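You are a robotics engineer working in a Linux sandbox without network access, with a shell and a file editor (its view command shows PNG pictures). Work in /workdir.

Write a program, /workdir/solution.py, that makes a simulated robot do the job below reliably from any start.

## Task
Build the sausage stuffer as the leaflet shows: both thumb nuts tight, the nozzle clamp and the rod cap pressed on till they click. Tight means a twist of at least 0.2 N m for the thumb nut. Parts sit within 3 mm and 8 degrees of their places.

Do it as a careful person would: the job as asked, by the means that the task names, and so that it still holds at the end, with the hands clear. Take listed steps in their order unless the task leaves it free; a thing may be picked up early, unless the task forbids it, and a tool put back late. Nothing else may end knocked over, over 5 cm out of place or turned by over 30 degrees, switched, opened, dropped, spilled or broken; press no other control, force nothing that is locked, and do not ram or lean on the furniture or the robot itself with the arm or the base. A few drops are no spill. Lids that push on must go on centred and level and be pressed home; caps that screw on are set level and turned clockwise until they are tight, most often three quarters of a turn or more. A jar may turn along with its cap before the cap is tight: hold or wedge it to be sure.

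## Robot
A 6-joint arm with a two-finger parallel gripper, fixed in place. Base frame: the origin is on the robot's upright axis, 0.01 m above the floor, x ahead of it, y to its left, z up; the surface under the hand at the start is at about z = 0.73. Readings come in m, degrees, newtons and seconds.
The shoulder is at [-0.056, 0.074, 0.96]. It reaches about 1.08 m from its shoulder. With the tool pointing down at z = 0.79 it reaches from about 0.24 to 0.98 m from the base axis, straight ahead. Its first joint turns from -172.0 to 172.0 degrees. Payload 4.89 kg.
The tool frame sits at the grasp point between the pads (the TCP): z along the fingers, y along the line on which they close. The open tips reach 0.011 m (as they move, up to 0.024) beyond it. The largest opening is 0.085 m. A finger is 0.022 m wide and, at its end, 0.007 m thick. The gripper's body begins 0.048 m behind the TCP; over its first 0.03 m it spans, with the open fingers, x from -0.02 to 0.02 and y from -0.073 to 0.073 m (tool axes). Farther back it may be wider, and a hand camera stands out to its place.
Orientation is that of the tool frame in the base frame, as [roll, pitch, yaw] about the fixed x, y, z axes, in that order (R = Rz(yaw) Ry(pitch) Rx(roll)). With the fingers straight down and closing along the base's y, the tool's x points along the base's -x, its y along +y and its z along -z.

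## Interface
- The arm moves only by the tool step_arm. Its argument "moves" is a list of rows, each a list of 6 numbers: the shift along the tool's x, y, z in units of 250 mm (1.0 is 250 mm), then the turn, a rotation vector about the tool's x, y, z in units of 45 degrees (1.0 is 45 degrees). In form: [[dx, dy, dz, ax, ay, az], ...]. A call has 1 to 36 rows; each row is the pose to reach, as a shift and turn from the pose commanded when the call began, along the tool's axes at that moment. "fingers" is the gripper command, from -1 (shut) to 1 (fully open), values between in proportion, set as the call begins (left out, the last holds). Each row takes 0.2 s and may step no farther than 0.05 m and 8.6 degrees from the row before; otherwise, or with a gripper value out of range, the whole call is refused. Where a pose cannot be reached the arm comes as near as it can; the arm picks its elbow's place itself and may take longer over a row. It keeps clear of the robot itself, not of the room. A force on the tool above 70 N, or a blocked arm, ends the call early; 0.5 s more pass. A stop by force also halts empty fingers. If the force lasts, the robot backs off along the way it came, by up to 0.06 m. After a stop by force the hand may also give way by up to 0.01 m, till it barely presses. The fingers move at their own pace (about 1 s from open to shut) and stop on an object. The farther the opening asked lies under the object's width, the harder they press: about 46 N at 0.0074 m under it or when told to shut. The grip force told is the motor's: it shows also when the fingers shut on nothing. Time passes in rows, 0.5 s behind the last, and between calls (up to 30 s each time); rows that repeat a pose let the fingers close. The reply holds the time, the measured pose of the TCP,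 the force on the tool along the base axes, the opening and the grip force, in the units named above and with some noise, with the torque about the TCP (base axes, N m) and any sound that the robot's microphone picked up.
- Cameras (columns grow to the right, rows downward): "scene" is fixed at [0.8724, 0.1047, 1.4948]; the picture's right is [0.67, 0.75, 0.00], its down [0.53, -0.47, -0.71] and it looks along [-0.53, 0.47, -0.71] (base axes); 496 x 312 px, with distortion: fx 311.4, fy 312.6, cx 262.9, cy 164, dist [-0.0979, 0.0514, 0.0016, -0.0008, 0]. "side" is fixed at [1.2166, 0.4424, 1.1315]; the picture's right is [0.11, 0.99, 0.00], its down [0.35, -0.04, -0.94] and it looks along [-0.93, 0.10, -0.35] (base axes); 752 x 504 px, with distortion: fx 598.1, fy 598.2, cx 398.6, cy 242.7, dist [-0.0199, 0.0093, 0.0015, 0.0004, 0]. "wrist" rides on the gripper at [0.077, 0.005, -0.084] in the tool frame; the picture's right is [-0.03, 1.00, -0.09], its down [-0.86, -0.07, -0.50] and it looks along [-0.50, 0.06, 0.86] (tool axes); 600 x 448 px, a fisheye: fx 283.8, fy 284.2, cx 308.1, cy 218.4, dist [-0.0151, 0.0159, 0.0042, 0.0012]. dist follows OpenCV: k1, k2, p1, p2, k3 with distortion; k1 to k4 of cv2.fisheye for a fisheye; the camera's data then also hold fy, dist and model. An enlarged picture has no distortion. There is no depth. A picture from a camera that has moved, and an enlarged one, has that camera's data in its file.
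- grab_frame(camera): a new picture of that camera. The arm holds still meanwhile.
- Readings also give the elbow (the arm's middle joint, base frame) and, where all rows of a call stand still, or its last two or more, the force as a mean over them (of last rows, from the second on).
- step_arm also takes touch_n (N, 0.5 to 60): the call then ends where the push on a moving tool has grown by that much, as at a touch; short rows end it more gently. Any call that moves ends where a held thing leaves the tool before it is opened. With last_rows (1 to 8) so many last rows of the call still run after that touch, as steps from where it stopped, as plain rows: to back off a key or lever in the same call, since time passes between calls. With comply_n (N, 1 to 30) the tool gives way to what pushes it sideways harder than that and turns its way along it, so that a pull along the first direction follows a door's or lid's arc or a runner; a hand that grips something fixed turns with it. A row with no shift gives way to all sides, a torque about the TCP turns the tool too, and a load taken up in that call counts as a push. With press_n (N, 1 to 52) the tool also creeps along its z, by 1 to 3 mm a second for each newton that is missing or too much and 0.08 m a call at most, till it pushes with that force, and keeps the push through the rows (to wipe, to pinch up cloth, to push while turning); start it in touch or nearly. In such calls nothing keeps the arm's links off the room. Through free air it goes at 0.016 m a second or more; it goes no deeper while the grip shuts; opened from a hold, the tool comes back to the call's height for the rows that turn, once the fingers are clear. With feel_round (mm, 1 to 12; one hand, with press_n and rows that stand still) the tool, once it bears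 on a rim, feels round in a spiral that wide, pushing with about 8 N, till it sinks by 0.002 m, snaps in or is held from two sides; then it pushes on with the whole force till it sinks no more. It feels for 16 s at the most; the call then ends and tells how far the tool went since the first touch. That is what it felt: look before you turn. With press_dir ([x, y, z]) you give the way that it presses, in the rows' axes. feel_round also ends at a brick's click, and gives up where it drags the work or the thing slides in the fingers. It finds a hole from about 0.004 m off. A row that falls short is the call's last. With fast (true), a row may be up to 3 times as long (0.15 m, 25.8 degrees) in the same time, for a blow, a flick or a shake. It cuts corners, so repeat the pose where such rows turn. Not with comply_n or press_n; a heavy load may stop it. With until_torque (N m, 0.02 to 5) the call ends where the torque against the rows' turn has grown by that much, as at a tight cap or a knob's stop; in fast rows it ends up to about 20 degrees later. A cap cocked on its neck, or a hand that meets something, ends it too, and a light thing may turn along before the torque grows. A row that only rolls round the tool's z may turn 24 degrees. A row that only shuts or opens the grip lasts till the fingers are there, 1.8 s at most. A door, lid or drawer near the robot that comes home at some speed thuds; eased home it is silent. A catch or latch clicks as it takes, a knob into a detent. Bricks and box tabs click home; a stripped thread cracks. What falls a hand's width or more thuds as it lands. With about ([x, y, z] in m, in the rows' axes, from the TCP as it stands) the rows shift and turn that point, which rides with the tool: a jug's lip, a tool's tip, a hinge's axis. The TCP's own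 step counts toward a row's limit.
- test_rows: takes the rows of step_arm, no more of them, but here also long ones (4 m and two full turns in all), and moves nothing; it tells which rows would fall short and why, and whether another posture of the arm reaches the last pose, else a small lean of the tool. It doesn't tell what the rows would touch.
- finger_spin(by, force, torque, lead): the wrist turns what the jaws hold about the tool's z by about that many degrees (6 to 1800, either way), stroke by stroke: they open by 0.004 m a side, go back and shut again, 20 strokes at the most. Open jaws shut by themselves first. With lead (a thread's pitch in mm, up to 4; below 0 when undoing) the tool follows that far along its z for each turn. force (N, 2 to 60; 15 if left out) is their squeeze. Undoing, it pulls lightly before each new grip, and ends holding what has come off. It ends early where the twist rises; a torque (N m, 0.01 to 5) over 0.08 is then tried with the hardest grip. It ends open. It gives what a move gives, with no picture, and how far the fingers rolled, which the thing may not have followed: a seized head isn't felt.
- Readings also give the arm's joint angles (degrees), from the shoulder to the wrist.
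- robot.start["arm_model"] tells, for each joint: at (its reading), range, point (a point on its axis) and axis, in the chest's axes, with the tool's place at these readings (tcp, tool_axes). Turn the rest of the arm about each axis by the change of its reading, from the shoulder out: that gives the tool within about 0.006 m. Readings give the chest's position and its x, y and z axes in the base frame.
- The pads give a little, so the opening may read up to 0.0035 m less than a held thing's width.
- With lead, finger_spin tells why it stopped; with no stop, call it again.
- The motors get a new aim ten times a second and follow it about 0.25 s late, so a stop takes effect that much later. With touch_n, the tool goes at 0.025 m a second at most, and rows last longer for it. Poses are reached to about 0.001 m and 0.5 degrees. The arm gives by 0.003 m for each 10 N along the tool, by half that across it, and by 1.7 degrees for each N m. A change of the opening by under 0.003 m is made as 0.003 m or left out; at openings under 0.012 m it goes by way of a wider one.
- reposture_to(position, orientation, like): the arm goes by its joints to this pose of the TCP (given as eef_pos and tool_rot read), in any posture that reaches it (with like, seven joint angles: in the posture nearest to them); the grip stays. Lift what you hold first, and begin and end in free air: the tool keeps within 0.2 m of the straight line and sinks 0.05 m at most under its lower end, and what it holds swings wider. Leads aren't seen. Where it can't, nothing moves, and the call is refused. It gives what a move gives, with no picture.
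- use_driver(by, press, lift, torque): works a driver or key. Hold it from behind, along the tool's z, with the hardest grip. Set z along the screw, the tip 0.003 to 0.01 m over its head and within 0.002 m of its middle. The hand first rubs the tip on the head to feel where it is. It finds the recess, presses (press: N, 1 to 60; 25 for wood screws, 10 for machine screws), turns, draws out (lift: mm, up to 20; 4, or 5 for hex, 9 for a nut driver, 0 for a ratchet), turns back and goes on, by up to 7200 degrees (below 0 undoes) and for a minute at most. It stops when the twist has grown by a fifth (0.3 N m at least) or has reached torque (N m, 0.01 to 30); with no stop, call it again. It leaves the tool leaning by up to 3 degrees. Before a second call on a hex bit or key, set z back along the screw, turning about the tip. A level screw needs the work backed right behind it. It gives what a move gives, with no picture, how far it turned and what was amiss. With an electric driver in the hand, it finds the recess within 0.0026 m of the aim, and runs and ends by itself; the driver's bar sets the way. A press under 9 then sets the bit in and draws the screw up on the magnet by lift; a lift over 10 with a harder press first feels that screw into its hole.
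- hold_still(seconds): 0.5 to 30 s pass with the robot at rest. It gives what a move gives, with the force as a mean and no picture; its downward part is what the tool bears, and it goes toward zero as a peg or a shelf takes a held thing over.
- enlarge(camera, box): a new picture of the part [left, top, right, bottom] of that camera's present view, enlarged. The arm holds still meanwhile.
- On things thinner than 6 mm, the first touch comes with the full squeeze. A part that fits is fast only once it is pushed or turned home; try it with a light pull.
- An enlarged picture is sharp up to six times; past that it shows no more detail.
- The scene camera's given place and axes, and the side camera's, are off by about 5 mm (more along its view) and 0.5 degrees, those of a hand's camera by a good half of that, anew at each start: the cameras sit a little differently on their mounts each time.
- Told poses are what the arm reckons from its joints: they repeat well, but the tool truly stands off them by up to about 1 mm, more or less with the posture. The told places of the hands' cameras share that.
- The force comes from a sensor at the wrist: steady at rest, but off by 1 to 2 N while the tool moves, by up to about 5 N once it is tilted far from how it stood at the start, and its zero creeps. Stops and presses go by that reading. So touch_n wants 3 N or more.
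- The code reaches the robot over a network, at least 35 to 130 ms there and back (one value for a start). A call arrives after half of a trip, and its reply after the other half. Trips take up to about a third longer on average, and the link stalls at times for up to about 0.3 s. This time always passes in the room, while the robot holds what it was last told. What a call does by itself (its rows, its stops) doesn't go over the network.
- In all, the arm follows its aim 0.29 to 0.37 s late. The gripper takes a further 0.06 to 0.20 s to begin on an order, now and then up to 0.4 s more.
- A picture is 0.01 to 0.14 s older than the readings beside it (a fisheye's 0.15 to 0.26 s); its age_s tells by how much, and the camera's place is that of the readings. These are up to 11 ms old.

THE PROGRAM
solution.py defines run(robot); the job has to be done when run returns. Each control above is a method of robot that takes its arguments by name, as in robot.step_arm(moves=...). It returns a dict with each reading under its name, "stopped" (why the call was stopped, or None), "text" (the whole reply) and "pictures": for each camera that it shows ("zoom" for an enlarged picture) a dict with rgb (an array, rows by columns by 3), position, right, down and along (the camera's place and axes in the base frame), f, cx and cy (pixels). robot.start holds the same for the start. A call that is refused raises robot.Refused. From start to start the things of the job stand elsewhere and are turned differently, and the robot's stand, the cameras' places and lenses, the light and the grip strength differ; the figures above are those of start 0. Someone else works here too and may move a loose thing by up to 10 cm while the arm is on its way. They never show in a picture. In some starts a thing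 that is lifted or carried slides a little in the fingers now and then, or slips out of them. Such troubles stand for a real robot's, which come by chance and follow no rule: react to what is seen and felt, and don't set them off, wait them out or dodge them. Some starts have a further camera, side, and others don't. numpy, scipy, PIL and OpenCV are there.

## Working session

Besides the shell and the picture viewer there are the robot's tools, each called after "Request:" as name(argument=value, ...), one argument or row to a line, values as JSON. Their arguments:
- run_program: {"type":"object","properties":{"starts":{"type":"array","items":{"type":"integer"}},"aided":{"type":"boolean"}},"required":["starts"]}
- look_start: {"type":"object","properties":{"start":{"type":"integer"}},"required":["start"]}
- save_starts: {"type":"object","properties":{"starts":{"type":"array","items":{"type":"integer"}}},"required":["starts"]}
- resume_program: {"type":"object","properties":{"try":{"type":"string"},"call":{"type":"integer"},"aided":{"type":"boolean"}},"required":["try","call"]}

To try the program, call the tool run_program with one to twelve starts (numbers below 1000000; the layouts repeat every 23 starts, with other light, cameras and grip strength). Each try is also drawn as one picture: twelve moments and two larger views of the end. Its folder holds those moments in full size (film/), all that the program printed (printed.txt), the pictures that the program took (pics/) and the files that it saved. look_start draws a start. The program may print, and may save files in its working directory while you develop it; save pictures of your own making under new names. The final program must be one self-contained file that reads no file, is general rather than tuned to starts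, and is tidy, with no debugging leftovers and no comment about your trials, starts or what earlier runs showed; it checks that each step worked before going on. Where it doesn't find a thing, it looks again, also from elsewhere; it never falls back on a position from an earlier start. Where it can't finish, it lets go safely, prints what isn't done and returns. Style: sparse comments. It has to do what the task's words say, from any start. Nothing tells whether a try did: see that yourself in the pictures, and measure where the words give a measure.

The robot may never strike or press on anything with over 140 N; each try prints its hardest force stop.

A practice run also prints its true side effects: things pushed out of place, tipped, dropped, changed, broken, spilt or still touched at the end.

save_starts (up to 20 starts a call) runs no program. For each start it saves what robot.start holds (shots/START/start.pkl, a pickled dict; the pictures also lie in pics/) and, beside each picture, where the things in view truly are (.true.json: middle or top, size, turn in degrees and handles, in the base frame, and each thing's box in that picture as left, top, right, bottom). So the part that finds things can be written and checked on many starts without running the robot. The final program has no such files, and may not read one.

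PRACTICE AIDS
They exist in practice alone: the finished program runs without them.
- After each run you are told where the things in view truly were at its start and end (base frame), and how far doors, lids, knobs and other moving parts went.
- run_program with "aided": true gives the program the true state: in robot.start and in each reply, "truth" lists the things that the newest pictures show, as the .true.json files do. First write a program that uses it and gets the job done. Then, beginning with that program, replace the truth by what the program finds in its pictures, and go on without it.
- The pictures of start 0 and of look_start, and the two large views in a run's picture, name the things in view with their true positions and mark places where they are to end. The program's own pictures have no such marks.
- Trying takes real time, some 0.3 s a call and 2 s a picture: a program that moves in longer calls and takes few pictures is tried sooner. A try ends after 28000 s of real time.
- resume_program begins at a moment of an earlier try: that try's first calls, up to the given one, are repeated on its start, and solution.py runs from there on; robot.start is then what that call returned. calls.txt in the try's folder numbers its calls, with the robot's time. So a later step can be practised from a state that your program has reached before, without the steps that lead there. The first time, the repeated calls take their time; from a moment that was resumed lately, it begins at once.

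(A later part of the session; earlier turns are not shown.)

View /workdir/runs/021_start175/film.png

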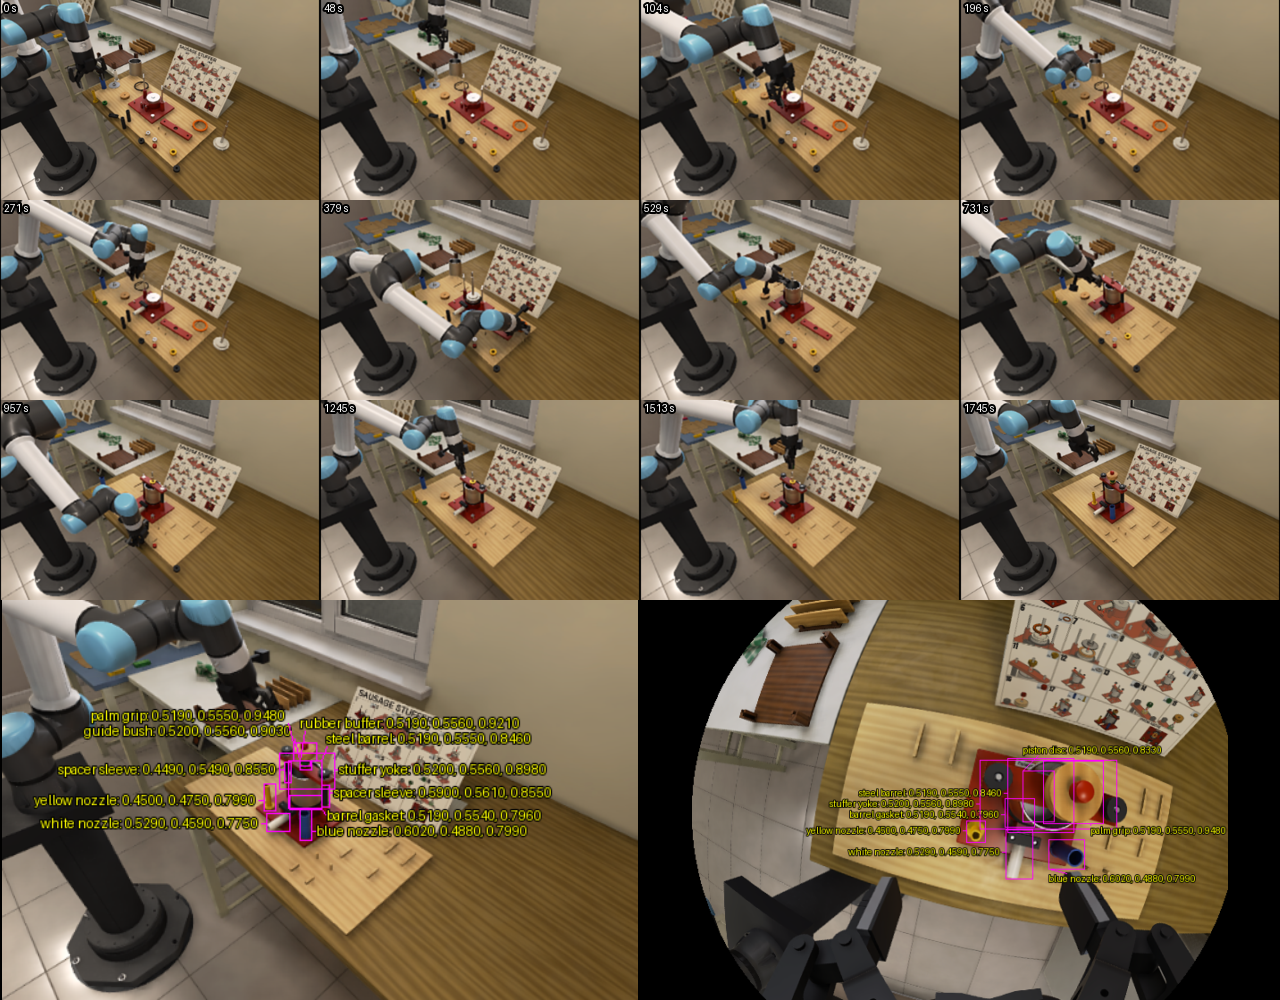

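```bash
cd /workdir; cmp solution.py runs/021_start175/solution.py && cmp solution.py runs/020_start20/solution.py && echo same; wc -l solution.py; grep -nE "open\(|pickle|np\.load|np\.save|imread|imwrite|truth|time\.sleep|TODO|debug" solution.py; echo "--- comments"; grep -nE "#" solution.py | cut -c1-150 | head -60; echo "--- troubles"; grep -hE "again|slip|lost" runs/02[01]_start*/printed.txt | sort | uniq -c; grep -lE "again|slip|lost" runs/02[01]_start*/printed.txt
```

```text
same
1916 solution.py
--- comments
16:# ---------------------------------------------------------------- geometry
336:# ---------------------------------------------------------------- the kit, at nominal size
404:# gate: height above its place at which a part starts to engage; drop: how far above it the hand may let go;
405:# firm: whether the part is held so that it can be pushed.
428:# ---------------------------------------------------------------- pictures
705:# ---------------------------------------------------------------- what lies where
894:# ---------------------------------------------------------------- the arm
1113:# ---------------------------------------------------------------- grasps and routes
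1115:# back: the shift, in the part's axes, that draws a finger out of a ring.
1354:# ---------------------------------------------------------------- looking
1559:# ---------------------------------------------------------------- the job
--- troubles
      1 bush: the part is no longer where it was; trying again
      1 disc: the part slipped out of the fingers; trying again
      1 gasket: the part slipped out of the fingers; trying again
      1 nut: the part is no longer where it was; trying again
      2 palm grip: the part slipped out of the fingers; trying again
runs/020_start115/printed.txt
runs/020_start116/printed.txt
runs/021_start175/printed.txt
```

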